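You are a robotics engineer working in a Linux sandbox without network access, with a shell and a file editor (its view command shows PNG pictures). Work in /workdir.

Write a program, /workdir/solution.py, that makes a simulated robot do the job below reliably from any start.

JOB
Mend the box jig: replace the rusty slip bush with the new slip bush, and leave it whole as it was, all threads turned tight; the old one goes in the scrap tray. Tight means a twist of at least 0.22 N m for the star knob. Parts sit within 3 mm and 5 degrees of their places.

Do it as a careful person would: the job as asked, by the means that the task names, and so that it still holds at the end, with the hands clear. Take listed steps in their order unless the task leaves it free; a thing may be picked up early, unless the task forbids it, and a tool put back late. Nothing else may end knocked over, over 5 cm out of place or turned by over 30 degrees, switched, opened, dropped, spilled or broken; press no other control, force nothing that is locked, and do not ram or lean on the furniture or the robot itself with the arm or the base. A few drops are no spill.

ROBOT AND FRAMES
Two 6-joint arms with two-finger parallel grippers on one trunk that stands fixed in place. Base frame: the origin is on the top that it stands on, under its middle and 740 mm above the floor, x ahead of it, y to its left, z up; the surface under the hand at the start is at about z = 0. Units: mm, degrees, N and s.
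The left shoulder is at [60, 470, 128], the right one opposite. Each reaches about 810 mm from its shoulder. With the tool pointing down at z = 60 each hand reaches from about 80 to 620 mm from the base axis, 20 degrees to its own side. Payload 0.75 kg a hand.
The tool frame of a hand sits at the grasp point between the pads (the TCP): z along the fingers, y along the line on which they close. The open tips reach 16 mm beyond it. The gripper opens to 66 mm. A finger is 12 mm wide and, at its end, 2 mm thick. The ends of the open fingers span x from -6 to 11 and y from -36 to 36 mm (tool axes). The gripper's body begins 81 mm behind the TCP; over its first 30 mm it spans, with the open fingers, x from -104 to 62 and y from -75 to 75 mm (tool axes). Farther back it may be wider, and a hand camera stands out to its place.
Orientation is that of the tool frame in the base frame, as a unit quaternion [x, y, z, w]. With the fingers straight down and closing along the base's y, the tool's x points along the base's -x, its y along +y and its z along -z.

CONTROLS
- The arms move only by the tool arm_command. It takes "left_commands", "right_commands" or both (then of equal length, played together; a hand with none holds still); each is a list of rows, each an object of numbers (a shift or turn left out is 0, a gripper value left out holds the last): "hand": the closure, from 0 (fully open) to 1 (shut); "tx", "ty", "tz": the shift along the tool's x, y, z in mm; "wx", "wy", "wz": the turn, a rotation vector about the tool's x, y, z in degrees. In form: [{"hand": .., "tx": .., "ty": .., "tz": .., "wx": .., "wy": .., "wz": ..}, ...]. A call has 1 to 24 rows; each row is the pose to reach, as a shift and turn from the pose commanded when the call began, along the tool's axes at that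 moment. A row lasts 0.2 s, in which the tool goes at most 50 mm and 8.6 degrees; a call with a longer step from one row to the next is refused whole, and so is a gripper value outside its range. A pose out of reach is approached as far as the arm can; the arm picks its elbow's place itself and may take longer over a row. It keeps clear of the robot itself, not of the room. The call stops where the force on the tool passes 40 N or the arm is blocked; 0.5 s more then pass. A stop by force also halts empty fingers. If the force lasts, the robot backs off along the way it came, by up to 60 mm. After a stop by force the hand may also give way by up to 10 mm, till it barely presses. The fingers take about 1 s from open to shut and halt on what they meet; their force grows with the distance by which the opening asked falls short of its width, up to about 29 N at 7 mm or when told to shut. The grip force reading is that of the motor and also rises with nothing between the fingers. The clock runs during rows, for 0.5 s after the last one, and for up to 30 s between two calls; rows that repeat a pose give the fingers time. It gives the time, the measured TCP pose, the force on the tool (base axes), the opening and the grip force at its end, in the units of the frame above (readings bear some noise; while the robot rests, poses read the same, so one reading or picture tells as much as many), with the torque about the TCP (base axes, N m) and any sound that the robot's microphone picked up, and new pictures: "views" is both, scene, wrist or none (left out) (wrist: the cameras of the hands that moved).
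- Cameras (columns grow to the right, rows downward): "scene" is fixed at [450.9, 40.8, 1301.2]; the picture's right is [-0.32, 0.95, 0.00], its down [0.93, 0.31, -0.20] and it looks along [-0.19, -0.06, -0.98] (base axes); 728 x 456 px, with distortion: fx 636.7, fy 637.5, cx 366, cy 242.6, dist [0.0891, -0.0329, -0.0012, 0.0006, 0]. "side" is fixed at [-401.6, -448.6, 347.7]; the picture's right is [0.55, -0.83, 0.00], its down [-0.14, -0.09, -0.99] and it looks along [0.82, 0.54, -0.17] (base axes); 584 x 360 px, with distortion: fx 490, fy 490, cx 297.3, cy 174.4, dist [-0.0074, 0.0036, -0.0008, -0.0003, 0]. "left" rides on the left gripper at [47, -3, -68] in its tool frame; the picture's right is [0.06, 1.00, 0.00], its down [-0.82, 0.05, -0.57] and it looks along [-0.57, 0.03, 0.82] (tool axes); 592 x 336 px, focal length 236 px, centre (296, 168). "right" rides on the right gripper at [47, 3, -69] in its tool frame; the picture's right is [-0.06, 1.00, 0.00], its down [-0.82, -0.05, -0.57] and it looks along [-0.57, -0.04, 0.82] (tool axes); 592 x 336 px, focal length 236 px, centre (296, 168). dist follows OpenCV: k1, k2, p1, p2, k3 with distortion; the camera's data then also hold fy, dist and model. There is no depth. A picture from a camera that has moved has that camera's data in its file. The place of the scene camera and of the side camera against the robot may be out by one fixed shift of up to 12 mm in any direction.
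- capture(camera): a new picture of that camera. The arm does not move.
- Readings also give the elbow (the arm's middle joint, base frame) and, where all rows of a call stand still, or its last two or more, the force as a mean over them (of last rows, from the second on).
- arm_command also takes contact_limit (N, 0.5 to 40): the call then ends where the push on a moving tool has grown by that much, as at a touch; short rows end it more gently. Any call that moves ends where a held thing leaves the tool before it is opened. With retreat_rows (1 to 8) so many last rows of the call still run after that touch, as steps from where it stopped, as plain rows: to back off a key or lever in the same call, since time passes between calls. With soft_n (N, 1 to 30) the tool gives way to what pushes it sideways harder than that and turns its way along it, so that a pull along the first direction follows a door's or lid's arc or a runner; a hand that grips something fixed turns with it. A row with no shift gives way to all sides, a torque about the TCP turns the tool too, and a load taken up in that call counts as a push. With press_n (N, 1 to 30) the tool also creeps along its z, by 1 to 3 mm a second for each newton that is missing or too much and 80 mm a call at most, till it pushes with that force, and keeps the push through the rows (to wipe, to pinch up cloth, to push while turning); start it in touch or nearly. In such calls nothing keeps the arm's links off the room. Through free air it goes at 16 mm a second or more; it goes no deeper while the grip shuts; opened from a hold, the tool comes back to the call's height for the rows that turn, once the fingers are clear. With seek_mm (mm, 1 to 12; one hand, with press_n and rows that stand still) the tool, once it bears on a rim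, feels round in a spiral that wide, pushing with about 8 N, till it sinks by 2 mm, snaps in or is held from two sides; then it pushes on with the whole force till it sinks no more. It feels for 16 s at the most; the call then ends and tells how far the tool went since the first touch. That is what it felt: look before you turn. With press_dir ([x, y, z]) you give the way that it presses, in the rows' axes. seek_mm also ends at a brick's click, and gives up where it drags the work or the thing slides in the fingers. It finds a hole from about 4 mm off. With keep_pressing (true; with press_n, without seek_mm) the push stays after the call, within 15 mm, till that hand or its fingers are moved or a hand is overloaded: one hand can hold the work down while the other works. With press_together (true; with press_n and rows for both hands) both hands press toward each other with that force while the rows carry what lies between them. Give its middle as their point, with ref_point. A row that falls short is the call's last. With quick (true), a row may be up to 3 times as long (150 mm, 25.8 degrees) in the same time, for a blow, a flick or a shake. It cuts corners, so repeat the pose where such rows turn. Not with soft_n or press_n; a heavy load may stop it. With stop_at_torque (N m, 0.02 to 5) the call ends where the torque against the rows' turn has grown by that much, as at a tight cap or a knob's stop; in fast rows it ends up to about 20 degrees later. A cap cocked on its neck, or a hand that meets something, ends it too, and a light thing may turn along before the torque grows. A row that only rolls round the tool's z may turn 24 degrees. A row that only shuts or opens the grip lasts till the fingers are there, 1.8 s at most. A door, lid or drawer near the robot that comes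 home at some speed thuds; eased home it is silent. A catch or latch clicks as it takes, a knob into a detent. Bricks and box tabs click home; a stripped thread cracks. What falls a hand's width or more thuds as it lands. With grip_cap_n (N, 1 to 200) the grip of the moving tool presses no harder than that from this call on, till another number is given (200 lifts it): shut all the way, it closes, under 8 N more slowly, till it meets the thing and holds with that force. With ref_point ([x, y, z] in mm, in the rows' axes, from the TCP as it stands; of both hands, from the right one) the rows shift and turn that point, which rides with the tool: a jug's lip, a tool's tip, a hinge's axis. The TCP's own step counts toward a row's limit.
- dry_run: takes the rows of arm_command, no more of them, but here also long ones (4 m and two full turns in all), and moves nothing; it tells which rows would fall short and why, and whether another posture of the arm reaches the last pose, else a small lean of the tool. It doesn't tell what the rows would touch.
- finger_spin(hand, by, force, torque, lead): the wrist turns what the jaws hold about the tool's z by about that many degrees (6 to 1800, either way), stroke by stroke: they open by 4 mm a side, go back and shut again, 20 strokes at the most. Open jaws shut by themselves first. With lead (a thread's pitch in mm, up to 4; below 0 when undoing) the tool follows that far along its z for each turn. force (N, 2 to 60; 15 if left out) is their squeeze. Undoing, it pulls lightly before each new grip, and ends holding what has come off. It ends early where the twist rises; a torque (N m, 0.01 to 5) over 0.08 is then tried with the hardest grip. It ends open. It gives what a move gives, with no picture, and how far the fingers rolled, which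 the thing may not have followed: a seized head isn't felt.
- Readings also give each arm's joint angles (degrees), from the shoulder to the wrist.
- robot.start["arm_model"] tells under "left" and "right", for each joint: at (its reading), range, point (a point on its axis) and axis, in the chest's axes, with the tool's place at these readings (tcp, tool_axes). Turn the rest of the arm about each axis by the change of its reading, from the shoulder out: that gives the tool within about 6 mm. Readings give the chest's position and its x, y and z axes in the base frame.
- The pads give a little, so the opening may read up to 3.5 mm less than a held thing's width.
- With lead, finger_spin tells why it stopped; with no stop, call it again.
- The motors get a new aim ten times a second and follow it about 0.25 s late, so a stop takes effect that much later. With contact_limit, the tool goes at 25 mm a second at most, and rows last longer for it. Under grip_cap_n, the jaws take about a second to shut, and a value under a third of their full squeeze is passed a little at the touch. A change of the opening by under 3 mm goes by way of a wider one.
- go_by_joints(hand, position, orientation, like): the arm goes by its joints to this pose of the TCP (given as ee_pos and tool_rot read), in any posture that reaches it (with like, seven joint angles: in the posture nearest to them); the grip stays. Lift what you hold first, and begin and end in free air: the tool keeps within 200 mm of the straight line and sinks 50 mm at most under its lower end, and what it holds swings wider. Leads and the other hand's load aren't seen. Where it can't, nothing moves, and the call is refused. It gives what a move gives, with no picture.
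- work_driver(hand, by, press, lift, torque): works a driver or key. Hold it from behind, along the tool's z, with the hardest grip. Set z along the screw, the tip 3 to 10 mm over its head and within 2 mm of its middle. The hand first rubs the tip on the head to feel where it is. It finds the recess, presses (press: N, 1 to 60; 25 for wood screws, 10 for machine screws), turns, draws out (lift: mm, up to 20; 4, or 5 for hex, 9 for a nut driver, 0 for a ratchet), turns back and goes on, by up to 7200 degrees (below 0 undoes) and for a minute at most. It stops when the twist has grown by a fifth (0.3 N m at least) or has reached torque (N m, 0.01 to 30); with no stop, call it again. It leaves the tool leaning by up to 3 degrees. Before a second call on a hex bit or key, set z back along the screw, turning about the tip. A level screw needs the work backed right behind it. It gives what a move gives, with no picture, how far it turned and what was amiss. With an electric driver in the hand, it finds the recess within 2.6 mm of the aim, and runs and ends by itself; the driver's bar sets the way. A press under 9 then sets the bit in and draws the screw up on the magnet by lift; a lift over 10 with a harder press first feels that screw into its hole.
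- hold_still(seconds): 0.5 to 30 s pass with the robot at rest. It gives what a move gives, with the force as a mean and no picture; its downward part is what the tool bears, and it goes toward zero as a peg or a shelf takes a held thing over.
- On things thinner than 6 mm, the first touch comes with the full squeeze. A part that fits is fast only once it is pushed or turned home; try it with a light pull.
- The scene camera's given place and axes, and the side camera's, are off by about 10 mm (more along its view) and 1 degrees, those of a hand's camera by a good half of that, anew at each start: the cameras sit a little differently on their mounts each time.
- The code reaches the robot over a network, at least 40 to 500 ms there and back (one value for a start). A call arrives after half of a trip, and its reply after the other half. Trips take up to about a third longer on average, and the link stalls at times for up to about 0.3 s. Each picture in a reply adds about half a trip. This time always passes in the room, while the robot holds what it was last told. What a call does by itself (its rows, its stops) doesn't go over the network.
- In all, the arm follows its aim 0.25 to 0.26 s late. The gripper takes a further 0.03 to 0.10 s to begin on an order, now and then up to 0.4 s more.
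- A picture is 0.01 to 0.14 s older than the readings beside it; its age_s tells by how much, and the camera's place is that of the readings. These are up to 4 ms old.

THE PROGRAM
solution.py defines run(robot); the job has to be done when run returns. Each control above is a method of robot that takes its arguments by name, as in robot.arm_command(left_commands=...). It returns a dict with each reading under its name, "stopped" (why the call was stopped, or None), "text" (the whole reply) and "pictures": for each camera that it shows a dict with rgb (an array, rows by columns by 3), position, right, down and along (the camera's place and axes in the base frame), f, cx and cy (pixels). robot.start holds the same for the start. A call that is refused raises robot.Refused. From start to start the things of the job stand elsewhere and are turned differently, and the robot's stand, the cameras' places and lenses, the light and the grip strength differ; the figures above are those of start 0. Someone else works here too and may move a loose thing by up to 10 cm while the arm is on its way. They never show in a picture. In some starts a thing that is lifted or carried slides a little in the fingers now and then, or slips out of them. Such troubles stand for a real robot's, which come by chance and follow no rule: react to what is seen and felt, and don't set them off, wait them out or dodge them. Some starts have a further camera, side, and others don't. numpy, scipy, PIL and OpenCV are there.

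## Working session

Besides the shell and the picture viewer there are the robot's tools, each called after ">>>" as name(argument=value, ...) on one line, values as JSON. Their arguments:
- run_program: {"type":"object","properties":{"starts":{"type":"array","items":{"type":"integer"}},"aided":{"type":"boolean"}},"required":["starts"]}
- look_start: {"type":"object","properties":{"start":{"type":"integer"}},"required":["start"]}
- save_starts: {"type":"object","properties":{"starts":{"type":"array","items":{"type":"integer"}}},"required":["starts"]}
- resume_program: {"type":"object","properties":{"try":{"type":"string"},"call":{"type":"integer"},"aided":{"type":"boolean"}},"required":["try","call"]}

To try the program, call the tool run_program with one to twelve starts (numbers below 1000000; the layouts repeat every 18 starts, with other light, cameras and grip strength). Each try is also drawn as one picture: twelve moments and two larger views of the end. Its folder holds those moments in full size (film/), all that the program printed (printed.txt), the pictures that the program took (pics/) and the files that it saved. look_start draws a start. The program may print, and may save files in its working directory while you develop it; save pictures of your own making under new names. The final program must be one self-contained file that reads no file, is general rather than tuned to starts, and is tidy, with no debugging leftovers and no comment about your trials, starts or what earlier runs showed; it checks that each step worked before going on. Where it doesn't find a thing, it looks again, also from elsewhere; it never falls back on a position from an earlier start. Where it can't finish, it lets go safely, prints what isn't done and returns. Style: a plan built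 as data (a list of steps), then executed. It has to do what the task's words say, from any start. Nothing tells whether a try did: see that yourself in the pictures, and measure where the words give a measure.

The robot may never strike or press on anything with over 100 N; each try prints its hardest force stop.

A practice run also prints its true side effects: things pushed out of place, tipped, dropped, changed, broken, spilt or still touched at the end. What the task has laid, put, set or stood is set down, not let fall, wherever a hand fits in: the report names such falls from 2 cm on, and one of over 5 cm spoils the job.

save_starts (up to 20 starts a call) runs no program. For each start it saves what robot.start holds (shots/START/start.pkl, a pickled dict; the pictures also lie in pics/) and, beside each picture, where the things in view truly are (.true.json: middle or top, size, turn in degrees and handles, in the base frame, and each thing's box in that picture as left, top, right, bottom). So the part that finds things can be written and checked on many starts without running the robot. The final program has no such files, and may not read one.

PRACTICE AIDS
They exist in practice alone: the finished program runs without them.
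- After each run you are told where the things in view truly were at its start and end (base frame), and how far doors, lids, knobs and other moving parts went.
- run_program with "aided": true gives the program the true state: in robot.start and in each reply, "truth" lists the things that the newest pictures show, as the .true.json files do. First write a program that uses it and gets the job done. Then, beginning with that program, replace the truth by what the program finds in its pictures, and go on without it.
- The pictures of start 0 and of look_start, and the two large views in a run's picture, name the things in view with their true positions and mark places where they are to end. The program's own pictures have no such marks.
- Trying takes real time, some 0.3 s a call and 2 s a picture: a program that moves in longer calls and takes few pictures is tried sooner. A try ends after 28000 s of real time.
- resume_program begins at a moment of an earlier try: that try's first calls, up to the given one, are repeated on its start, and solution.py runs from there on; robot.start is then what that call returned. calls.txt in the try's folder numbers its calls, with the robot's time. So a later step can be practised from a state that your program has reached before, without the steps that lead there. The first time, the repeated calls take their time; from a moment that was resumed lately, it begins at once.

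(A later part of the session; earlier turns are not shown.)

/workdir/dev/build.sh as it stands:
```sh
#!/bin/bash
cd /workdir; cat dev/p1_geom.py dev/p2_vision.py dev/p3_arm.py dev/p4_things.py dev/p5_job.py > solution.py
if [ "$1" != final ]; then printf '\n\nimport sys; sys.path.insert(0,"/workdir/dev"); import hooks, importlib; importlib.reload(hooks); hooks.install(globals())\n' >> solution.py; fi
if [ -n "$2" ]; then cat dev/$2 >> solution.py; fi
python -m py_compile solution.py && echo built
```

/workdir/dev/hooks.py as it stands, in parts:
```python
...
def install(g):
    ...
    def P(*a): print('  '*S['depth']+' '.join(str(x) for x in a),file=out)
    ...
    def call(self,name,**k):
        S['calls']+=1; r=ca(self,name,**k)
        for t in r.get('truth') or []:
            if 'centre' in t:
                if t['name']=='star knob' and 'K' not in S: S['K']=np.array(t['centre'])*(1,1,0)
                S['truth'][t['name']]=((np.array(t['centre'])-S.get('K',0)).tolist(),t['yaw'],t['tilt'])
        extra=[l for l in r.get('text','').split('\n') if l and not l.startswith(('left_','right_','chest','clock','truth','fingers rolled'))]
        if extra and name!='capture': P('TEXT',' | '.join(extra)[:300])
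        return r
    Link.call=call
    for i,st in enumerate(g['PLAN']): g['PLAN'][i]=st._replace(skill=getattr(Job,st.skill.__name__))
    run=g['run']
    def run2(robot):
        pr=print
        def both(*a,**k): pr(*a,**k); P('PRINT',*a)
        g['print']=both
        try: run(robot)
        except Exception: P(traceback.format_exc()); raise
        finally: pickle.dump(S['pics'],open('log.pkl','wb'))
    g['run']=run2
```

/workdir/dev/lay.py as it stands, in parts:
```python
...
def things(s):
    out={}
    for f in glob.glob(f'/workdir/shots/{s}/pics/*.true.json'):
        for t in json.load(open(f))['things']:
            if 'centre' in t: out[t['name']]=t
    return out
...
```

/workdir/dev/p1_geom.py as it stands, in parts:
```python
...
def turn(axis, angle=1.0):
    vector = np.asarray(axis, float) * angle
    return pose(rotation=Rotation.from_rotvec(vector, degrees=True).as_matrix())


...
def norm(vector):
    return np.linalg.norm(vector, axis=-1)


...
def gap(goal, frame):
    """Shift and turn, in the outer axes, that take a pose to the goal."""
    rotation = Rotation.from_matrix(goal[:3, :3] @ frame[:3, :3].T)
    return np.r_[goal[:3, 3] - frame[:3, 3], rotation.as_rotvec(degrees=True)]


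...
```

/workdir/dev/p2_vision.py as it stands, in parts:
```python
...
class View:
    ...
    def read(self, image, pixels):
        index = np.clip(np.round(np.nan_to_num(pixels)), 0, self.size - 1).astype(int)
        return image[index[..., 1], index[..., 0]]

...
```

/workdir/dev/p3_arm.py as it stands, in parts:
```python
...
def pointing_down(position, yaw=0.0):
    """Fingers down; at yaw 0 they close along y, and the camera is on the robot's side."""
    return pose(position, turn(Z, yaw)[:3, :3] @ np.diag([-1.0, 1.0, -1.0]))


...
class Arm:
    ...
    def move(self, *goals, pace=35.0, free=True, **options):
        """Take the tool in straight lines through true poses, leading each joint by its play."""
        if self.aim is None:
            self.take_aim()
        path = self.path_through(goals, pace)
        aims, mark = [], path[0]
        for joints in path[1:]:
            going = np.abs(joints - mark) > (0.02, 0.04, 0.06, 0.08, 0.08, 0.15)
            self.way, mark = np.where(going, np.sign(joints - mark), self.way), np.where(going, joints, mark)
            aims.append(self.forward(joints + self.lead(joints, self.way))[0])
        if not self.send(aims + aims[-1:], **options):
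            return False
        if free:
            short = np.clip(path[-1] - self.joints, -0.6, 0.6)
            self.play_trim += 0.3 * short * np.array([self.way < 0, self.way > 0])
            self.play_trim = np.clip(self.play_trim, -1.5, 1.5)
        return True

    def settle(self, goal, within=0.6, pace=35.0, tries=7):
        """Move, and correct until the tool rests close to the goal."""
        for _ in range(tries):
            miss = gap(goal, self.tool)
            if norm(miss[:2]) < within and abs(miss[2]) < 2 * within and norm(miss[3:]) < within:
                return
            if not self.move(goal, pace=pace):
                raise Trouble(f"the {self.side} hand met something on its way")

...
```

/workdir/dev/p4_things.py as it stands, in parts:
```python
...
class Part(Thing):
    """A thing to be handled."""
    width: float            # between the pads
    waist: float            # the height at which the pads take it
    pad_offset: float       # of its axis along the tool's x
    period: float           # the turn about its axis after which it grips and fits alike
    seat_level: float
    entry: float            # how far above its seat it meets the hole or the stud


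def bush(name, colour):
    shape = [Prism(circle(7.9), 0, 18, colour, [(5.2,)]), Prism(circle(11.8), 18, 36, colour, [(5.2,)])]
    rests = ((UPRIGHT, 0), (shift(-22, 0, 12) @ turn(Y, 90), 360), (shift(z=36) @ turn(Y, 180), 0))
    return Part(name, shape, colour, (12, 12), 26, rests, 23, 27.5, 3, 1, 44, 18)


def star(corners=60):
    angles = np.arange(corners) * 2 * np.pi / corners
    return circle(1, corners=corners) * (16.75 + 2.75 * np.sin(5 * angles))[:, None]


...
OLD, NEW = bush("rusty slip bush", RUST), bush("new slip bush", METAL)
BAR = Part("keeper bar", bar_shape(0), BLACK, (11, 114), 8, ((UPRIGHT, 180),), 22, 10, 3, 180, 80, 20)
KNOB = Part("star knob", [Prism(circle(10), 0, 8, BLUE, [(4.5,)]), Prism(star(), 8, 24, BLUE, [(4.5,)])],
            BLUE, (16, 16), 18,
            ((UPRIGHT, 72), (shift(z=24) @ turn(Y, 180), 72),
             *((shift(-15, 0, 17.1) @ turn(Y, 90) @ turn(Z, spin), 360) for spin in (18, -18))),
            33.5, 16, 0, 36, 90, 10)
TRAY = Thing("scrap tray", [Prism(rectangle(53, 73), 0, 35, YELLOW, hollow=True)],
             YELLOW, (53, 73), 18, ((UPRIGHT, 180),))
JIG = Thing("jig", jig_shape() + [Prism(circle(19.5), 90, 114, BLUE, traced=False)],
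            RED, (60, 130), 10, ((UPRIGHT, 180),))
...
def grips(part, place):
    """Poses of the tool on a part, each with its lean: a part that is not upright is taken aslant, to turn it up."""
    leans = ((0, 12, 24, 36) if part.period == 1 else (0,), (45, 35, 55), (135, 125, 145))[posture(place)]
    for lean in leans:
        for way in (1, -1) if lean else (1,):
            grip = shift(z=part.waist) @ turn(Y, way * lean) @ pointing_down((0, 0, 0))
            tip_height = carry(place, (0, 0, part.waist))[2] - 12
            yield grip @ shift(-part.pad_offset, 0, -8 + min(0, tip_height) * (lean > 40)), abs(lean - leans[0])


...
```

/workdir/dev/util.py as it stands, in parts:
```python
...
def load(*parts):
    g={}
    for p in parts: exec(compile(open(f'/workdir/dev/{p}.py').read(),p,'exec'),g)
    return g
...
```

```bash
cd /workdir; grep -v TEXT runs/009_start10/dbg.txt | cut -c1-220 | head -230
```

```text
survey  
  overview  
    travel v[ 319.9 -499.9  288.    10.     0. ] right 
      move v[ 334.9 -115.1  288.     0.1    0.7] v[ 319.9 -499.9  288.    10.     0. ] v[ 319.9 -499.9  288.    10.     0. ]  => #2 r v[ 318.6 -501.3  286.7   10.2    0.5] op 66.1 F[0.4, 0.1, 0.6] Tz 0.0
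    travel v[319.9 500.1 288.  -10.    0. ] left 
      move v[316.4 159.5 288.    0.    0.6] v[319.9 500.1 288.  -10.    0. ] v[319.9 500.1 288.  -10.    0. ]  => #4 l v[318.7 499.8 290.1 -10.2   0.2] op 66.1 F[-2.9, -0.4, -3.4] Tz -0.04
  search jig (0.79,[316.6  -9.9  16.6   0.6   0.1])
  search scrap tray (0.90,[-29.6 270.7  -5.2  -0.3   0.3])
  search new slip bush (0.85,[-164.4 -186.1    0.1   -3.8    0.1])
undo_knob  
  pic 0 #6
  find_mount   => True
  travel v[-43.3 -44.2 230.   -0.6   0. ] 
    move v[  -3.3 -491.6  286.2    9.5    0.6] v[-43.3 -44.2 286.2  -0.6   0. ] v[-43.3 -44.2 230.   -0.6   0. ]  => #7 r v[-43.3 -44.  230.3  -0.6   0.3] op 66.1 F[3.8, 6.9, 3.3] Tz 0.01
  pic 1 #8
  learn [-1.29  0.83  1.47 -0.93  3.27  1.44] (0.92, 531)
  grip_knob 144.00 
    set_fingers 49.50  => #9 r v[-44.8 -43.3 232.2   0.8   3.3] op 50.2 F[1.3, 2.1, -1.2] Tz -0.01
    travel v[  0.   0. 138. -72.   0.] 
      move v[-44.8 -43.3 232.2   0.8   3.3] v[ -4.4  -7.9 232.2 -72.    0. ] v[  0.   0. 138. -72.   0.]  => #10 r v[ -0.    1.  137.6 -72.3   0.1] op 50.2 F[-0.1, 1.2, 1.9] Tz 0.03
    sight star knob 
      pic 2 #11
      learn [-0.9  -0.21 -0.45 -0.12 -0.17  0.16] (0.95, 279)
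    => True [ 0.2 -0.6 89.  35.8  0.2] TRUE ([0.0, 0.0, 102.0], -90.0, 0)
    move v[  0.2  -0.6 113.  -72.2   0. ] pace=12 => #12 r v[ -0.5  -0.1 111.8 -72.2   0.3] op 50.2 F[0.1, 0.5, 0.8] Tz 0.01
    move v[  0.2  -0.6 113.  -72.2   0. ] pace=12 => #13 r v[ -0.9  -0.8 114.6 -72.2   0.3] op 50.2 F[2.4, 6.2, 1.1] Tz -0.02
    move v[  0.2  -0.6 113.  -72.2   0. ] pace=12 => #14 r v[ -0.8  -1.3 114.3 -72.2   0.1] op 50.2 F[-3.1, -5.2, -1.1] Tz 0.01
    move v[  0.2  -0.6 113.  -72.2   0. ] pace=12 => #15 r v[ -0.2  -1.3 112.6 -72.2   0.2] op 50.2 F[-2.9, -5.6, -1.2] Tz -0.05
    move v[  0.2  -0.6 113.  -72.2   0. ] pace=12 => #16 r v[ -0.   -1.1 112.7 -72.2   0.2] op 50.2 F[-2.4, -5.1, -1.0] Tz -0.01
    set_fingers 0  => #17 r v[  0.3  -0.8 112.8 -72.2   0.1] op 35.0 F[-3.7, -5.5, 0.3] Tz 0.01
  => -1.00
  roll -288.00 advance=-1.00 => #18 r v[  -0.1   -0.7  113.7 -144.4    0.4] op 35.0 F[-3.4, -4.7, 7.0] Tz -0.07
  grip_knob 144.00 
    set_fingers 49.50  => #19 r v[   0.1   -0.6  113.7 -144.1    0.4] op 49.8 F[-2.5, -2.5, -1.3] Tz -0.02
    move v[  0.2  -0.6 114.  -72.2   0. ]  => #21 r v[ -0.3  -1.2 113.6 -72.2   0.1] op 49.8 F[2.4, 4.7, -0.1] Tz 0.01
    sight star knob 
      pic 3 #22
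      learn [-0.18  0.48  0.3  -0.11 -0.13  0.01] (0.93, 220)
    => True [  0.3   0.1  90.5 -35.9   0.5] TRUE ([0.0, 0.0, 103.0], -162.0, 0)
    move v[  0.3   0.1 114.5 -71.9   0. ] pace=12 => #23 r v[  0.4   0.1 113.2 -71.7   0. ] op 49.8 F[-3.8, -5.6, -1.6] Tz -0.02
    set_fingers 0  => #24 r v[  0.2   0.2 113.2 -71.7   0. ] op 35.0 F[-2.6, -4.7, 2.9] Tz -0.01
  => 0.46
  roll -288.00 advance=-1.00 => #25 r v[   0.5    0.2  114.  -144.1    0.5] op 35.0 F[-3.5, -5.0, 3.1] Tz -0.07
  grip_knob 144.00 
    set_fingers 49.50  => #26 r v[   0.3    1.5  114.  -144.2    0.3] op 49.8 F[-0.6, -0.8, 0.5] Tz 0.0
    move v[  0.3   0.1 115.5 -71.9   0. ]  => #28 r v[ -0.1   0.4 115.2 -71.9   0.1] op 49.8 F[2.2, 4.9, -0.3] Tz 0.01
    sight star knob 
      pic 4 #29
      learn [ 0.02  0.21  0.15  0.01 -0.01 -0.03] (0.95, 231)
    => True [  -0.2    0.7   91.9 -109.5    0.4] TRUE ([0.0, 0.0, 104.0], 125.0, 0)
    move v[ -0.2   0.7 115.9 -73.5   0. ] pace=12 => #30 r v[  0.4   1.1 115.4 -73.8   0.2] op 49.8 F[-3.7, -6.4, -1.8] Tz 0.01
    set_fingers 0  => #31 r v[ -0.3   2.1 115.5 -73.6   0.1] op 35.0 F[-1.5, -2.0, 6.9] Tz 0.02
  => 1.86
  roll -288.00 advance=-1.00 => #32 r v[   1.7    1.3  116.5 -146.1    0.3] op 35.0 F[-2.6, -3.9, 0.1] Tz -0.01
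  grip_knob 144.00 
    set_fingers 49.50  => #33 r v[   1.3    1.1  116.5 -145.8    0.3] op 49.8 F[-2.6, -5.1, -1.0] Tz 0.0
    move v[ -0.2   0.7 116.9 -73.5   0. ]  => #35 r v[  0.2   0.6 117.3 -73.4   0.2] op 49.8 F[2.5, 2.7, -0.8] Tz 0.01
    sight star knob 
      pic 5 #36
      learn [0.02 0.11 0.04 0.07 0.08 0.01] (0.96, 236)
    => True [ -0.2   0.8  92.8 173.8   0.6] TRUE ([0.0, 0.0, 105.0], 48.0, 0)
    move v[ -0.2   0.8 116.8 -78.2   0. ] pace=12 => #37 r v[  0.5   0.9 116.6 -78.1   0.2] op 49.8 F[-0.2, -0.2, 0.7] Tz 0.05
    set_fingers 0  => #38 r v[  0.2   1.3 114.1 -78.3   0.1] op 35.0 F[-2.7, -6.0, 0.6] Tz -0.01
  => 2.80
  roll -288.00 advance=-1.00 => #39 r v[   0.7    0.8  115.  -150.8    0.4] op 35.0 F[-1.5, -2.7, 3.9] Tz -0.05
  grip_knob 144.00 
    set_fingers 49.50  => #40 r v[   0.7    0.8  114.8 -150.4    0.4] op 49.8 F[0.2, -0.9, 0.7] Tz -0.01
    move v[ -0.2   0.8 117.8 -78.2   0. ]  => #42 r v[ -1.8   1.5 117.4 -78.3   0.1] op 49.8 F[0.5, 2.9, -1.6] Tz 0.0
    sight star knob 
      pic 6 #43
      learn [-0.07  0.1   0.07  0.04  0.01  0.07] (0.93, 239)
    => True [  0.2   0.8  93.8 101.8   0.6] TRUE ([0.0, 0.0, 106.0], -25.0, 0)
    move v[  0.2   0.8 117.8 -78.2   0. ] pace=12 => #44 r v[ -0.4   1.8 117.7 -78.    0.1] op 49.8 F[-3.6, -6.1, -0.7] Tz -0.03
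    move v[  0.2   0.8 117.8 -78.2   0. ] pace=12 => #45 r v[ -0.2   1.7 118.  -78.    0.1] op 49.8 F[2.2, 4.9, -0.8] Tz -0.01
    move v[  0.2   0.8 117.8 -78.2   0. ] pace=12 => #46 r v[ -0.    1.7 118.2 -78.    0.1] op 49.8 F[3.3, 6.3, 1.5] Tz -0.01
    move v[  0.2   0.8 117.8 -78.2   0. ] pace=12 => #47 r v[  0.8   0.8 117.9 -78.1   0.1] op 49.8 F[4.3, 6.9, 1.4] Tz -0.01
    set_fingers 0  => #48 r v[  0.1   0.3 118.2 -78.2   0.1] op 35.0 F[2.9, 5.4, 0.1] Tz -0.04
  => 3.81
  roll -288.00 advance=-1.00 => #49 r v[  -0.3    0.4  119.1 -150.4    0.3] op 35.0 F[3.5, 6.7, -0.4] Tz -0.03
  grip_knob 144.00 
    set_fingers 49.50  => #50 r v[  -0.1    0.3  119.2 -150.3    0.3] op 49.8 F[3.6, 6.3, 0.4] Tz -0.01
    move v[  0.2   0.8 118.8 -78.2   0. ]  => #52 r v[  1.    0.8 118.5 -78.2   0.1] op 49.8 F[-1.1, -1.4, 0.9] Tz -0.02
    sight star knob 
      pic 7 #53
      learn [-0.08 -0.17 -0.36 -0.16 -0.13 -0.1 ] (0.9, 228)
    => True [ 0.   0.6 94.4 28.   0.3] TRUE ([0.0, 0.0, 107.0], -97.0, 0)
    move v[  0.    0.6 118.4 -80.    0. ] pace=12 => #54 r v[ -0.2   0.2 118.7 -79.8   0.1] op 49.8 F[4.3, 6.7, 1.1] Tz 0.02
    set_fingers 0  => #55 r v[ -0.    0.2 118.8 -79.9   0.2] op 35.0 F[6.3, 9.4, 0.2] Tz 0.02
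  => 4.39
  roll -288.00 advance=-1.00 => #56 r v[  -0.4    0.3  119.6 -152.3    0.3] op 35.0 F[2.1, 1.7, -6.3] Tz -0.01
  grip_knob 144.00 
    set_fingers 49.50  => #57 r v[  -1.1   -0.5  120.1 -152.3    0. ] op 49.8 F[0.7, -1.2, -2.3] Tz 0.01
    move v[  0.    0.6 119.4 -80.    0. ]  => #59 r v[  0.2   1.  118.9 -79.8   0.2] op 49.8 F[-1.9, -5.2, -1.6] Tz 0.01
    sight star knob 
      pic 8 #60
      learn [-0.11  0.14  0.15 -0.   -0.04 -0.12] (0.9, 238)
    => True [ -0.2   0.8  95.7 -44.8   0.3] TRUE ([0.0, 0.0, 108.0], -170.0, 0)
    move v[ -0.2   0.8 119.7 -80.8   0. ] pace=12 => #61 r v[ -0.4   0.8 119.7 -80.6   0.2] op 49.8 F[3.4, 5.6, 0.2] Tz 0.02
    set_fingers 0  => #62 r v[ -0.2   0.8 119.8 -80.7   0.2] op 35.0 F[4.4, 7.1, 0.1] Tz -0.01
  => 5.70
  roll -288.00 advance=-1.00 => #63 r v[  -0.     0.8  120.6 -153.5    0.3] op 35.0 F[4.1, 7.7, 1.4] Tz -0.06
  grip_knob 144.00 
    set_fingers 49.50  => #64 r v[  -0.3    1.   120.7 -153.3    0.3] op 49.8 F[4.5, 7.3, 1.3] Tz -0.01
    move v[ -0.2   0.8 120.7 -80.8   0. ]  => #66 r v[  0.9   2.  120.7 -80.9   0.2] op 49.8 F[-1.5, -2.0, 0.8] Tz 0.0
    sight star knob 
      pic 9 #67
      learn [ 0.02 -0.02 -0.25  0.01 -0.04  0.18] (0.9, 251)
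    => True [  -0.1    0.5   96.2 -118.7    0.6] TRUE ([0.0, 0.0, 109.0], 116.0, 0)
    move v[ -0.1   0.5 120.2 -82.7   0. ] pace=12 => #68 r v[ -0.6  -0.4 120.1 -82.4   0.3] op 49.8 F[3.4, 7.1, 1.0] Tz 0.01
    move v[ -0.1   0.5 120.2 -82.7   0. ] pace=12 => #69 r v[ -0.4   0.3 121.  -82.7   0.1] op 49.8 F[-2.1, -4.9, -0.6] Tz 0.0
    set_fingers 0  => #70 r v[ -0.1   1.4 121.  -83.1   0.1] op 35.0 F[-3.9, -6.1, 2.7] Tz -0.02
  => 6.20
  roll -288.00 advance=-1.00 => #71 r v[   1.3    1.1  121.5 -155.5    0.1] op 35.0 F[-0.8, -1.6, 3.3] Tz -0.04
  grip_knob 144.00 
    set_fingers 49.50  => #72 r v[   1.5    1.4  121.4 -155.3    0.2] op 49.8 F[0.6, -0.3, 1.2] Tz -0.02
    move v[ -0.1   0.5 121.2 -82.7   0. ]  => #74 r v[ -1.    1.2 121.3 -82.7   0.3] op 49.8 F[2.9, 4.7, 0.0] Tz -0.03
    sight star knob 
      pic 10 #75
      learn [ 0.13 -0.11  0.17  0.08  0.19 -0.03] (0.9, 256)
    => True [  0.4   1.   97.1 170.2   0.7] TRUE ([0.0, 0.0, 109.0], 44.0, 0)
    move v[  0.4   1.  121.1 -81.8   0. ] pace=12 => #76 r v[  0.1   1.2 120.8 -82.3   0.1] op 49.8 F[-4.5, -6.1, -2.2] Tz 0.01
    set_fingers 0  => #77 r v[  0.3   1.5 121.  -82.    0.1] op 35.0 F[-5.1, -5.9, -0.6] Tz -0.04
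  => 7.11
  roll -288.00 advance=-1.00 => #78 r v[   1.2    1.2  121.  -154.2    0.2] op 35.0 F[0.7, 0.5, 6.3] Tz -0.04
  lift_out star knob v[-316.6   12.1   22.8  107.     0.6] 
    move v[   1.2    1.2  143.  -154.2    0.2] pace=4 free=False => #79 r v[   0.8    1.2  140.7 -154.     0.3] op 35.0 F[-0.1, -0.9, -3.0] Tz 0.0
    feel_grip  
      pic 11 #80
      learn [ 0.02 -0.59 -0.05  0.2   0.03 -0.12] (0.81, 306)
      fit feel_grip (0.7, 66)
    => held [ -0.45   0.11  23.86   0.46   1.15 108.08] at [  0.5   0.2 116.8  97.8   1.1] TRUE ([0.0, 0.0, 129.0], -28.0, 0)
set_aside star knob 
  set_down ([-116.5  -85.     0.    -0.6    0. ],[-119.   -39.9    0.    -0.6    0. ],[-117.  -133.     0.    -0.6    0. ],[-158.3  -66.5    0.    -0.6    0. ]..) 
    carry_over ([-116.5  -85.     0.    -0.6    0. ],[-119.   -39.9    0.    -0.6    0. ],[-117.  -133.     0.    -0.6    0. ],[-158.3  -66.5    0.    -0.6    0. ]..) 40 
      travel v[-118.2  -40.1   63.8  179.5    1.1] 
        move v[   0.8    0.6  140.6 -154.1    0.2] v[-118.2  -40.1  140.6  179.5    1.1] v[-118.2  -40.1   63.8  179.5    1.1]  => #81 r v[-117.8  -39.6   66.9  179.2    1.2] op 35.0 F[0.5, 0.2, 2.1] Tz -0.03
      feel_grip  
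        pic 12 #82
        fit feel_grip (0.96, 90)
      => held [  0.12   0.1   23.17   0.77   0.96 108.66] at [-118.   -39.4   43.8   70.5    0.6] TRUE ([-120.0, -39.0, 56.0], -55.0, 1)
    move v[-118.7  -39.9   31.2 -179.9    1.1] pace=12 => #83 r v[-117.8  -38.5   34.4  179.9    1.1] op 35.0 F[0.7, 0.7, 1.4] Tz -0.01
    move v[-118.7  -39.9   21.2 -179.9    1.1] pace=2.50 free=False => #84 r v[-118.9  -39.2   23.4 -179.8    1. ] op 35.0 F[1.1, 1.2, 7.9] Tz -0.03
    let_go 45 
      set_fingers 51.00  => #85 r v[-119.3  -39.7   21.5 -179.7    1. ] op 50.9 F[0.7, 0.4, 1.6] Tz -0.01
      move v[-119.3  -39.7   66.5 -179.7    1. ] pace=10 => #86 r v[-120.4  -40.8   66.2 -179.9    1.1] op 50.9 F[0.6, -0.5, -3.3] Tz -0.01
    sight star knob 
      pic 13 #87
      search star knob (0.83,[-120.   -38.9   -0.3   -0.4    0.2])
    => True [-120.   -38.9   -0.3   -0.4    0.2] TRUE ([-121.0, -38.0, 12.0], -54.0, 0)
set_aside keeper bar 
  fetch keeper bar _ 
    choose keeper bar ([-152.5  -84.6    0.    44.4    0. ],[-176.1  -42.3    0.    -0.6    0. ],[-185.8 -117.2    0.    69.4    0. ],[-160.6    2.5    0.   -20.6    0. ]..)  => (right,v[-313.5   13.1   18.    -0.6    0.
    pick keeper bar v[-313.5   13.1   18.    -0.6    0. ] [  0.   0.  80. 180.   0.] 
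      set_fingers 38  => #88 r v[-120.   -40.1   67.2 -179.9    1.2] op 37.6 F[0.6, 1.0, -1.4] Tz 0.02
      travel v[ -3.   0. 130. 180.   0.] 
        move v[-120.   -40.1  150.  -179.9    1.2] v[ -3.   0. 150. 180.   0.] v[ -3.   0. 130. 180.   0.]  => #89 r v[  -3.1    1.8  130.1 -179.8    0.2] op 37.6 F[0.6, 0.3, 1.6] Tz 0.01
      sight keeper bar 
        pic 14 #90
        learn [-0.56 -0.13  0.02 -0.02  0.    0.07] (0.71, 370)
      => True [-0.1  0.1 79.8  0.1  0.2] TRUE ([0.0, 0.0, 85.0], -90.0, 0)
      move v[  -3.1    0.1  121.8 -179.9    0.2] pace=12 => #91 r v[  -3.6    1.6  122.  -179.8    0.2] op 37.6 F[0.5, 0.5, 1.7] Tz -0.01
      move v[  -3.1    0.1  121.8 -179.9    0.2] pace=12 => #92 r v[  -2.7   -0.1  119.4 -179.8    0.5] op 37.6 F[2.9, 5.4, 0.4] Tz -0.02
      sight keeper bar 
        pic 15 #93
        learn [0.28 0.42 0.11 0.   0.1  0.01] (0.74, 340)
      => True [-0.  -0.  79.9 -0.   0.1] TRUE ([0.0, 0.0, 85.0], -90.0, 0)
      move v[ -3.   -0.   97.9 180.    0.1] pace=12 => #94 r v[  -3.     0.5  105.7 -180.     0.7] op 38.0 F[3.0, 3.9, 7.0] Tz -0.05
      move v[ -3.   -0.   97.9 180.    0.1] pace=12 => #95 r v[ -2.8   0.6 105.6 180.    1. ] op 38.4 F[-1.7, -1.1, 19.3] Tz -0.07
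      move v[ -3.   -0.   97.9 180.    0.1] pace=12 => #96 r v[ -2.9   0.5 105.6 179.9   0.9] op 38.0 F[0.1, -1.2, 16.8] Tz -0.03
      move v[ -3.   -0.   97.9 180.    0.1] pace=12 => #97 r v[ -2.9   0.5 105.6 179.9   0.9] op 38.0 F[-0.6, -0.6, 15.9] Tz -0.02
      move v[ -3.   -0.   97.9 180.    0.1] pace=12 => #98 r v[ -2.8   0.4 105.5 179.9   0.9] op 38.0 F[0.2, -0.2, 17.9] Tz 0.0
      move v[ -3.   -0.   97.9 180.    0.1] pace=12 => #99 r v[ -2.8   0.6 105.5 179.9   0.7] op 38.4 F[-4.3, -8.7, 12.0] Tz 0.03
      move v[ -3.   -0.   97.9 180.    0.1] pace=12 => #100 r v[ -2.8   0.6 105.4 179.9   0.7] op 38.4 F[0.0, 1.5, 22.3] Tz -0.06
      set_fingers 0  => #101 r v[ -1.4   0.4 105.6 179.8   1.2] op 7.2 F[-0.9, -1.1, 19.1] Tz -0.04
      let_go  
        set_fingers 23.20  => #102 r v[ -1.9   0.8 106.  179.9   1.1] op 23.6 F[-0.2, -1.3, 0.0] Tz 0.0
        move v[ -1.9   0.8 138.  179.9   1.1] pace=10 => #103 r v[ -3.1  -3.8 134.3 179.5   3.7] op 23.6 F[1.2, 1.3, -2.6] Tz 0.0
    => False
    choose keeper bar ([-152.5  -84.6    0.    44.4    0. ],[-176.1  -42.3    0.    -0.6    0. ],[-185.8 -117.2    0.    69.4    0. ],[-160.6    2.5    0.   -20.6    0. ]..)  => (right,v[-313.5   13.1   18.    -0.6    0.
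    pick keeper bar v[-313.5   13.1   18.    -0.6    0. ] [ -0.   -0.   79.9 180.    0.1] 
      set_fingers 38  => #104 r v[ -2.7  -3.5 136.8 179.5   4.2] op 38.4 F[2.1, 2.5, -0.3] Tz -0.02
      travel v[ -3.   -0.  129.9 180.    0.1] 
        move v[ -2.7  -3.5 136.8 179.5   4.2] v[ -3.   -0.  136.8 180.    0.1] v[ -3.   -0.  129.9 180.    0.1]  => #105 r v[ -3.9  -4.1 114.5 179.8   1.5] op 38.4 F[-1.9, -3.4, -0.4] Tz -0.02
      sight keeper bar 
        pic 16 #106
        learn [-0.12 -0.17  0.14 -0.02 -0.    0.05] (0.67, 302)
      => True [-0.  -0.  80.   0.   0.1] TRUE ([0.0, 0.0, 85.0], -90.0, 0)
      move v[  -3.    -0.   122.  -180.     0.1] pace=12 => #107 r v[ -3.4  -3.3 110.6 179.8   1.2] op 38.4 F[-2.8, -6.1, -0.1] Tz -0.02
      move v[  -3.    -0.   122.  -180.     0.1] pace=12 => #108 r v[ -4.   -2.5 110.4 179.9   1.4] op 38.4 F[-2.2, -4.3, -0.7] Tz 0.03
      move v[  -3.    -0.   122.  -180.     0.1] pace=12 => #109 r v[ -4.8  -1.9 109.  179.9   1.3] op 38.4 F[-3.1, -4.8, 0.2] Tz -0.02
      move v[  -3.    -0.   122.  -180.     0.1] pace=12 => #110 r v[  -4.1   -1.8  108.2 -180.     1.3] op 38.4 F[-3.4, -6.3, -1.8] Tz -0.02
      move v[  -3.    -0.   122.  -180.     0.1] pace=12 => #111 r v[  -4.4   -1.3  108.6 -180.     1.1] op 38.4 F[-3.3, -6.5, -1.6] Tz -0.01
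      move v[  -3.    -0.   122.  -180.     0.1] pace=12 => #112 r v[  -3.4   -0.3  108.8 -180.     1.4] op 38.4 F[-2.2, -2.7, -0.1] Tz -0.02
      move v[  -3.    -0.   122.  -180.     0.1] pace=12 => #113 r v[  -3.7   -2.5  107.7 -180.     0.9] op 38.4 F[-2.9, -4.7, -1.8] Tz -0.01
      sight keeper bar 
        pic 17 #114
        learn [ 0.16  0.26 -0.07  0.03 -0.   -0.01] (0.73, 302)
      => True [-0.1 -0.3 79.8 -0.1  0.5] TRUE ([0.0, 0.0, 85.0], -90.0, 0)
      move v[ -3.1  -0.5  97.8 179.9   0.5] pace=12 => #115 r v[  0.1   5.7 107.1 179.6   4.6] op 39.5 F[-4.2, -4.9, 22.1] Tz -0.1
      move v[ -3.1  -0.5  97.8 179.9   0.5] pace=12 => #116 r v[  0.1   4.5 106.9 179.6   4.3] op 37.6 F[-1.0, 0.3, 12.7] Tz 0.0
      move v[ -3.1  -0.5  97.8 179.9   0.5] pace=12 => #117 r v[  0.1   4.5 106.9 179.8   4.2] op 37.6 F[1.9, 1.4, 14.0] Tz 0.0
      move v[ -3.1  -0.5  97.8 179.9   0.5] pace=12 => #118 r v[ -0.    4.6 106.9 179.8   4.2] op 38.0 F[1.4, 2.2, 15.7] Tz -0.02
      move v[ -3.1  -0.5  97.8 179.9   0.5] pace=12 => #119 r v[   0.1    4.4  106.9 -180.     4.2] op 37.6 F[0.7, 0.1, 12.0] Tz 0.03
      move v[ -3.1  -0.5  97.8 179.9   0.5] pace=12 => #120 r v[ -0.1   4.1 106.9 179.8   4.1] op 37.6 F[1.3, 0.0, 11.1] Tz 0.09
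      move v[ -3.1  -0.5  97.8 179.9   0.5] pace=12 => #121 r v[ -0.1   4.2 106.9 179.7   4.1] op 37.6 F[2.2, 0.7, 11.8] Tz 0.07
      set_fingers 0  => #122 r v[  0.6  -0.1 105.7 179.1   2.8] op 7.6 F[0.0, -4.0, 20.2] Tz -0.08
      let_go  
        set_fingers 23.60  => #123 r v[ -0.5   5.  106.5 179.5   4.1] op 22.8 F[1.7, 4.5, 14.1] Tz 0.03
        move v[ -0.5   5.  138.5 179.5   4.1] pace=10 => #124 r v[ -3.7   2.3 143.8 179.1   6.6] op 23.6 F[-0.1, -0.1, -1.9] Tz 0.02
    => False
    choose keeper bar ([-152.5  -84.6    0.    44.4    0. ],[-176.1  -42.3    0.    -0.6    0. ],[-185.8 -117.2    0.    69.4    0. ],[-160.6    2.5    0.   -20.6    0. ]..)  => (right,v[-313.5   13.1   18.    -0.6    0.
    pick keeper bar v[-313.5   13.1   18.    -0.6    0. ] [-0.1 -0.3 79.8 -0.1  0.5] 
      set_fingers 38  => #125 r v[ -3.8   2.3 146.9 179.    6.8] op 37.6 F[2.4, 4.1, 0.4] Tz 0.01
      travel v[  2.9  -0.5 129.8  -0.1   0.5] 
        move v[ -3.8   2.3 146.9 179.    6.8] v[  2.9  -0.5 146.9  -0.1   0.5] v[  2.9  -0.5 129.8  -0.1   0.5]  => #127 r v[  0.9  -3.  112.6  -0.5   1.5] op 37.6 F[0.3, 0.9, 1.0] Tz -0.01
      sight keeper bar 
        pic 18 #128
        learn [ 0.48  0.37 -0.11  0.17  0.1   0.01] (0.84, 363)
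      => True [-0.1 -0.1 80.1  0.   0.3] TRUE ([0.0, -1.0, 85.0], -90.0, 0)
      move v[  3.   -0.1 122.1   0.    0.3] pace=12 => #129 r v[  1.7  -2.  113.9  -0.2   1.1] op 37.6 F[-2.8, -6.4, -1.4] Tz 0.01
      move v[  3.   -0.1 122.1   0.    0.3] pace=12 => #130 r v[  1.7  -1.9 114.1  -0.2   1.1] op 37.6 F[-3.6, -6.7, -0.5] Tz 0.01
      move v[  3.   -0.1 122.1   0.    0.3] pace=12 => #131 r v[  1.8  -1.7 114.1  -0.    1.2] op 37.6 F[-1.6, -3.5, -0.1] Tz -0.02
      move v[  3.   -0.1 122.1   0.    0.3] pace=12 => #132 r v[  2.5  -1.8 113.7   0.1   1.1] op 37.6 F[-3.9, -5.7, -1.2] Tz -0.02
      move v[  3.   -0.1 122.1   0.    0.3] pace=12 => #133 r v[  2.5  -1.6 113.6   0.1   1.1] op 37.6 F[-0.4, -2.1, 0.6] Tz -0.01
      move v[  3.   -0.1 122.1   0.    0.3] pace=12 => #134 r v[  2.5  -1.5 113.6   0.1   1.1] op 37.6 F[-3.0, -5.7, -0.9] Tz 0.02
      move v[  3.   -0.1 122.1   0.    0.3] pace=12 => #135 r v[  2.4  -1.3 113.6   0.1   1.3] op 37.6 F[-0.3, -1.1, -1.2] Tz 0.02
      sight keeper bar 
        pic 19 #136
        learn [ 0.03  0.21  0.39 -0.1   0.04 -0.04] (0.84, 374)
      => True [-0.1 -0.1 80.1  0.   0.3] TRUE ([0.0, -1.0, 85.0], -90.0, 0)
```

```bash
cd /workdir; python - <<'E'
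import re
p='dev/p4_things.py'; s=open(p).read()
s=s.replace("np.sin(5 * angles)","np.cos(5 * angles)")
s=s.replace("""    pad_offset: float       # of its axis along the tool's x
""","""    pad_offset: float       # of its axis along the tool's x
    across: float           # the tool's turn about that axis
""")
s=s.replace("rests, 23, 27.5, 3, 1, 44, 18)","rests, 23, 27.5, 3, 0, 1, 44, 18)")
s=s.replace("22, 10, 3, 180, 80, 20)","22, 10, 3, 90, 180, 80, 20)")
s=s.replace("33.5, 16, 0, 36, 90, 10)","33.5, 16, 0, 0, 36, 90, 10)")
s=s.replace("turn(Y, way * lean) @ pointing_down((0, 0, 0))","turn(Y, way * lean) @ pointing_down((0, 0, 0), part.across)")
open(p,'w').write(s)
p='dev/p3_arm.py'; s=open(p).read()
s=s.replace("""        if free:
            short = np.clip(path[-1] - self.joints, -0.6, 0.6)
            self.play_trim += 0.3 * short * np.array([self.way < 0, self.way > 0])
            self.play_trim = np.clip(self.play_trim, -1.5, 1.5)
""","""        if free and norm(gap(goals[-1], self.tool)[:3]) < 5:
            short = np.clip(path[-1] - self.joints, -0.5, 0.5)
            self.play_trim = np.clip(self.play_trim + 0.25 * short * np.array([self.way < 0, self.way > 0]), -0.6, 0.6)
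""")
s=s.replace("""        for _ in range(tries):
            miss = gap(goal, self.tool)
            if norm(miss[:2]) < within and abs(miss[2]) < 2 * within and norm(miss[3:]) < within:
                return
            if not self.move(goal, pace=pace):
""","""        for attempt in range(tries):
            miss = gap(goal, self.tool)
            if norm(miss[:2]) < within and abs(miss[2]) < 2 * within and norm(miss[3:]) < within:
                return
            if attempt > 1 and miss[2] < -5 or not self.move(goal, pace=pace):
""")
open(p,'w').write(s)
p='dev/hooks.py'; s=open(p).read()
s=s.replace("""        if extra and name!='capture': P('TEXT',' | '.join(extra)[:300])
""","""        extra=[l for l in extra if 'joints allow a turn' not in l]
        if extra and name!='capture': P('TEXT',' | '.join(extra)[:300])
        if S['calls']-S.get('base',0)>S.get('limit',700): raise RuntimeError('too many calls')
""")
s=s.replace("""    run=g['run']
""","""    things={t.name:t for t in (g[n] for n in 'OLD NEW BAR KNOB TRAY JIG'.split())}
    import copy, os
    def dump(j,name):
        d={k:v for k,v in j.__dict__.items() if k not in('link','arms','arm','bench','places','seated','hold')}
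        st=dict(calls=S['calls'],K=S.get('K'),plain=d,arms=[{k:v for k,v in a.__dict__.items() if k!='link'} for a in j.arms],arm=j.arms.index(j.arm),bench=j.bench.__dict__,places={t.name:p for t,p in j.places.items()},seated=[t.name for t in j.seated],hold=None if not j.hold else (j.hold.part.name,j.hold.grip),start={k:j.link.last[k] for k in('arm_model','chest position')})
        pickle.dump(st,open(f'state_{name}.pkl','wb')); P(f'STATE {name} after call {S["calls"]}')
    def restore(robot,path):
        st=pickle.load(open(path,'rb')); robot.start.update(st['start']); j=Job0(robot)
        j.__dict__.update(st['plain'])
        for a,d in zip(j.arms,st['arms']): a.__dict__.update(d)
        j.arm=j.arms[st['arm']]; j.bench.__dict__.update(st['bench'])
        j.places={things[n]:p for n,p in st['places'].items()}; j.seated={things[n] for n in st['seated']}
        j.hold=None if not st['hold'] else g['Hold'](j.arm,things[st['hold'][0]],st['hold'][1])
        S['calls']=S['base']=st['calls']; S['job']=j
        if st['K'] is not None: S['K']=st['K']
        return j
    Job0=Job; g['restore']=restore; g['dump']=dump; g['S']=S; g['short']=short; g['armst']=armst
    def snap(i,f):
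        def w(j,*a): dump(j,str(i)); return f(j,*a)
        return w
    for i,st in enumerate(g['PLAN']): g['PLAN'][i]=st._replace(skill=snap(i,st.skill))
    run0=g['run']
    def run(robot):
        if 'experiment' in g: return g['experiment'](robot)
        if 'RESUME' in g:
            path,first=g['RESUME']; g['Job']=lambda r:restore(r,path); del g['PLAN'][:first]
        run0(robot)
""")
open(p,'w').write(s)
E
dev/build.sh; head -12 runs/009_start10/calls.txt | cut -c1-200
```

```text
built
1 0.8 s go_by_joints
2 4.7 s arm_command
3 5.6 s go_by_joints
4 8.8 s arm_command
5 8.9 s capture
6 11.4 s capture
7 15.9 s arm_command
8 16.0 s capture
9 18.0 s arm_command
10 21.9 s arm_command
11 22.0 s capture
12 23.6 s arm_command
```

>>> run_program(starts=[10], aided=true)

```text
start 10: the program ran to its end; ended at 815 s after 440 calls; force stops 0; side effects: none; picture: runs/010_start10/film.png
truly, at the start (base frame, mm): slip bush middle [322.0, 52.0, 62.0], turned -90.0 degrees; slip bush middle [322.0, 12.0, 62.0], turned -90.0 degrees; new slip bush middle [156.0, -207.0, 18.0], turned 101.0 degrees; slip bush middle [322.0, -92.0, 62.0], turned -90.0 degrees; keeper bar middle [322.0, -20.0, 85.0], turned -90.0 degrees; star knob middle [322.0, -20.0, 102.0], turned -90.0 degrees; rusty slip bush middle [322.0, -52.0, 62.0], turned -90.0 degrees; scrap tray top [292.0, 250.0, 4.0], turned -90.0 degrees; scrap tray middle [292.0, 250.0, 18.0], turned -90.0 degrees; leaflet middle [570.0, -104.0, 133.0], turned -97.0 degrees
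truly, at the end (base frame, mm): slip bush middle [322.0, 52.0, 62.0], turned -90.0 degrees; slip bush middle [322.0, 12.0, 62.0], turned -90.0 degrees; new slip bush middle [322.0, -52.0, 62.0], turned 138.0 degrees; slip bush middle [322.0, -92.0, 62.0], turned -90.0 degrees; keeper bar middle [322.0, -19.0, 85.0], turned -90.0 degrees; star knob middle [322.0, -20.0, 102.0], turned -164.0 degrees; rusty slip bush middle [293.0, 248.0, 22.0], turned 135.0 degrees; scrap tray top [292.0, 250.0, 4.0], turned -90.0 degrees; dust cap middle [304.0, 635.0, 9.0], turned 0.0 degrees; dust cap middle [366.0, 635.0, 9.0], turned 0.0 degrees; dust cap middle [242.0, 635.0, 9.0], turned 0.0 degrees; scrap tray middle [292.0, 250.0, 18.0], turned -90.0 degrees; cream clamp block middle [257.0, 744.0, 8.0], turned -90.0 degrees; cream clamp block middle [423.0, 744.0, 8.0], turned -90.0 degrees; brown clamp block middle [257.0, 798.0, 12.0], turned -90.0 degrees; brown clamp block middle [423.0, 798.0, 12.0], turned -90.0 degrees
Trying to fit the new bush: the new slip bush does not go into its place.
Trying to put the star knob on its stud: the right hand met something on its way.
The jig is mended.
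```

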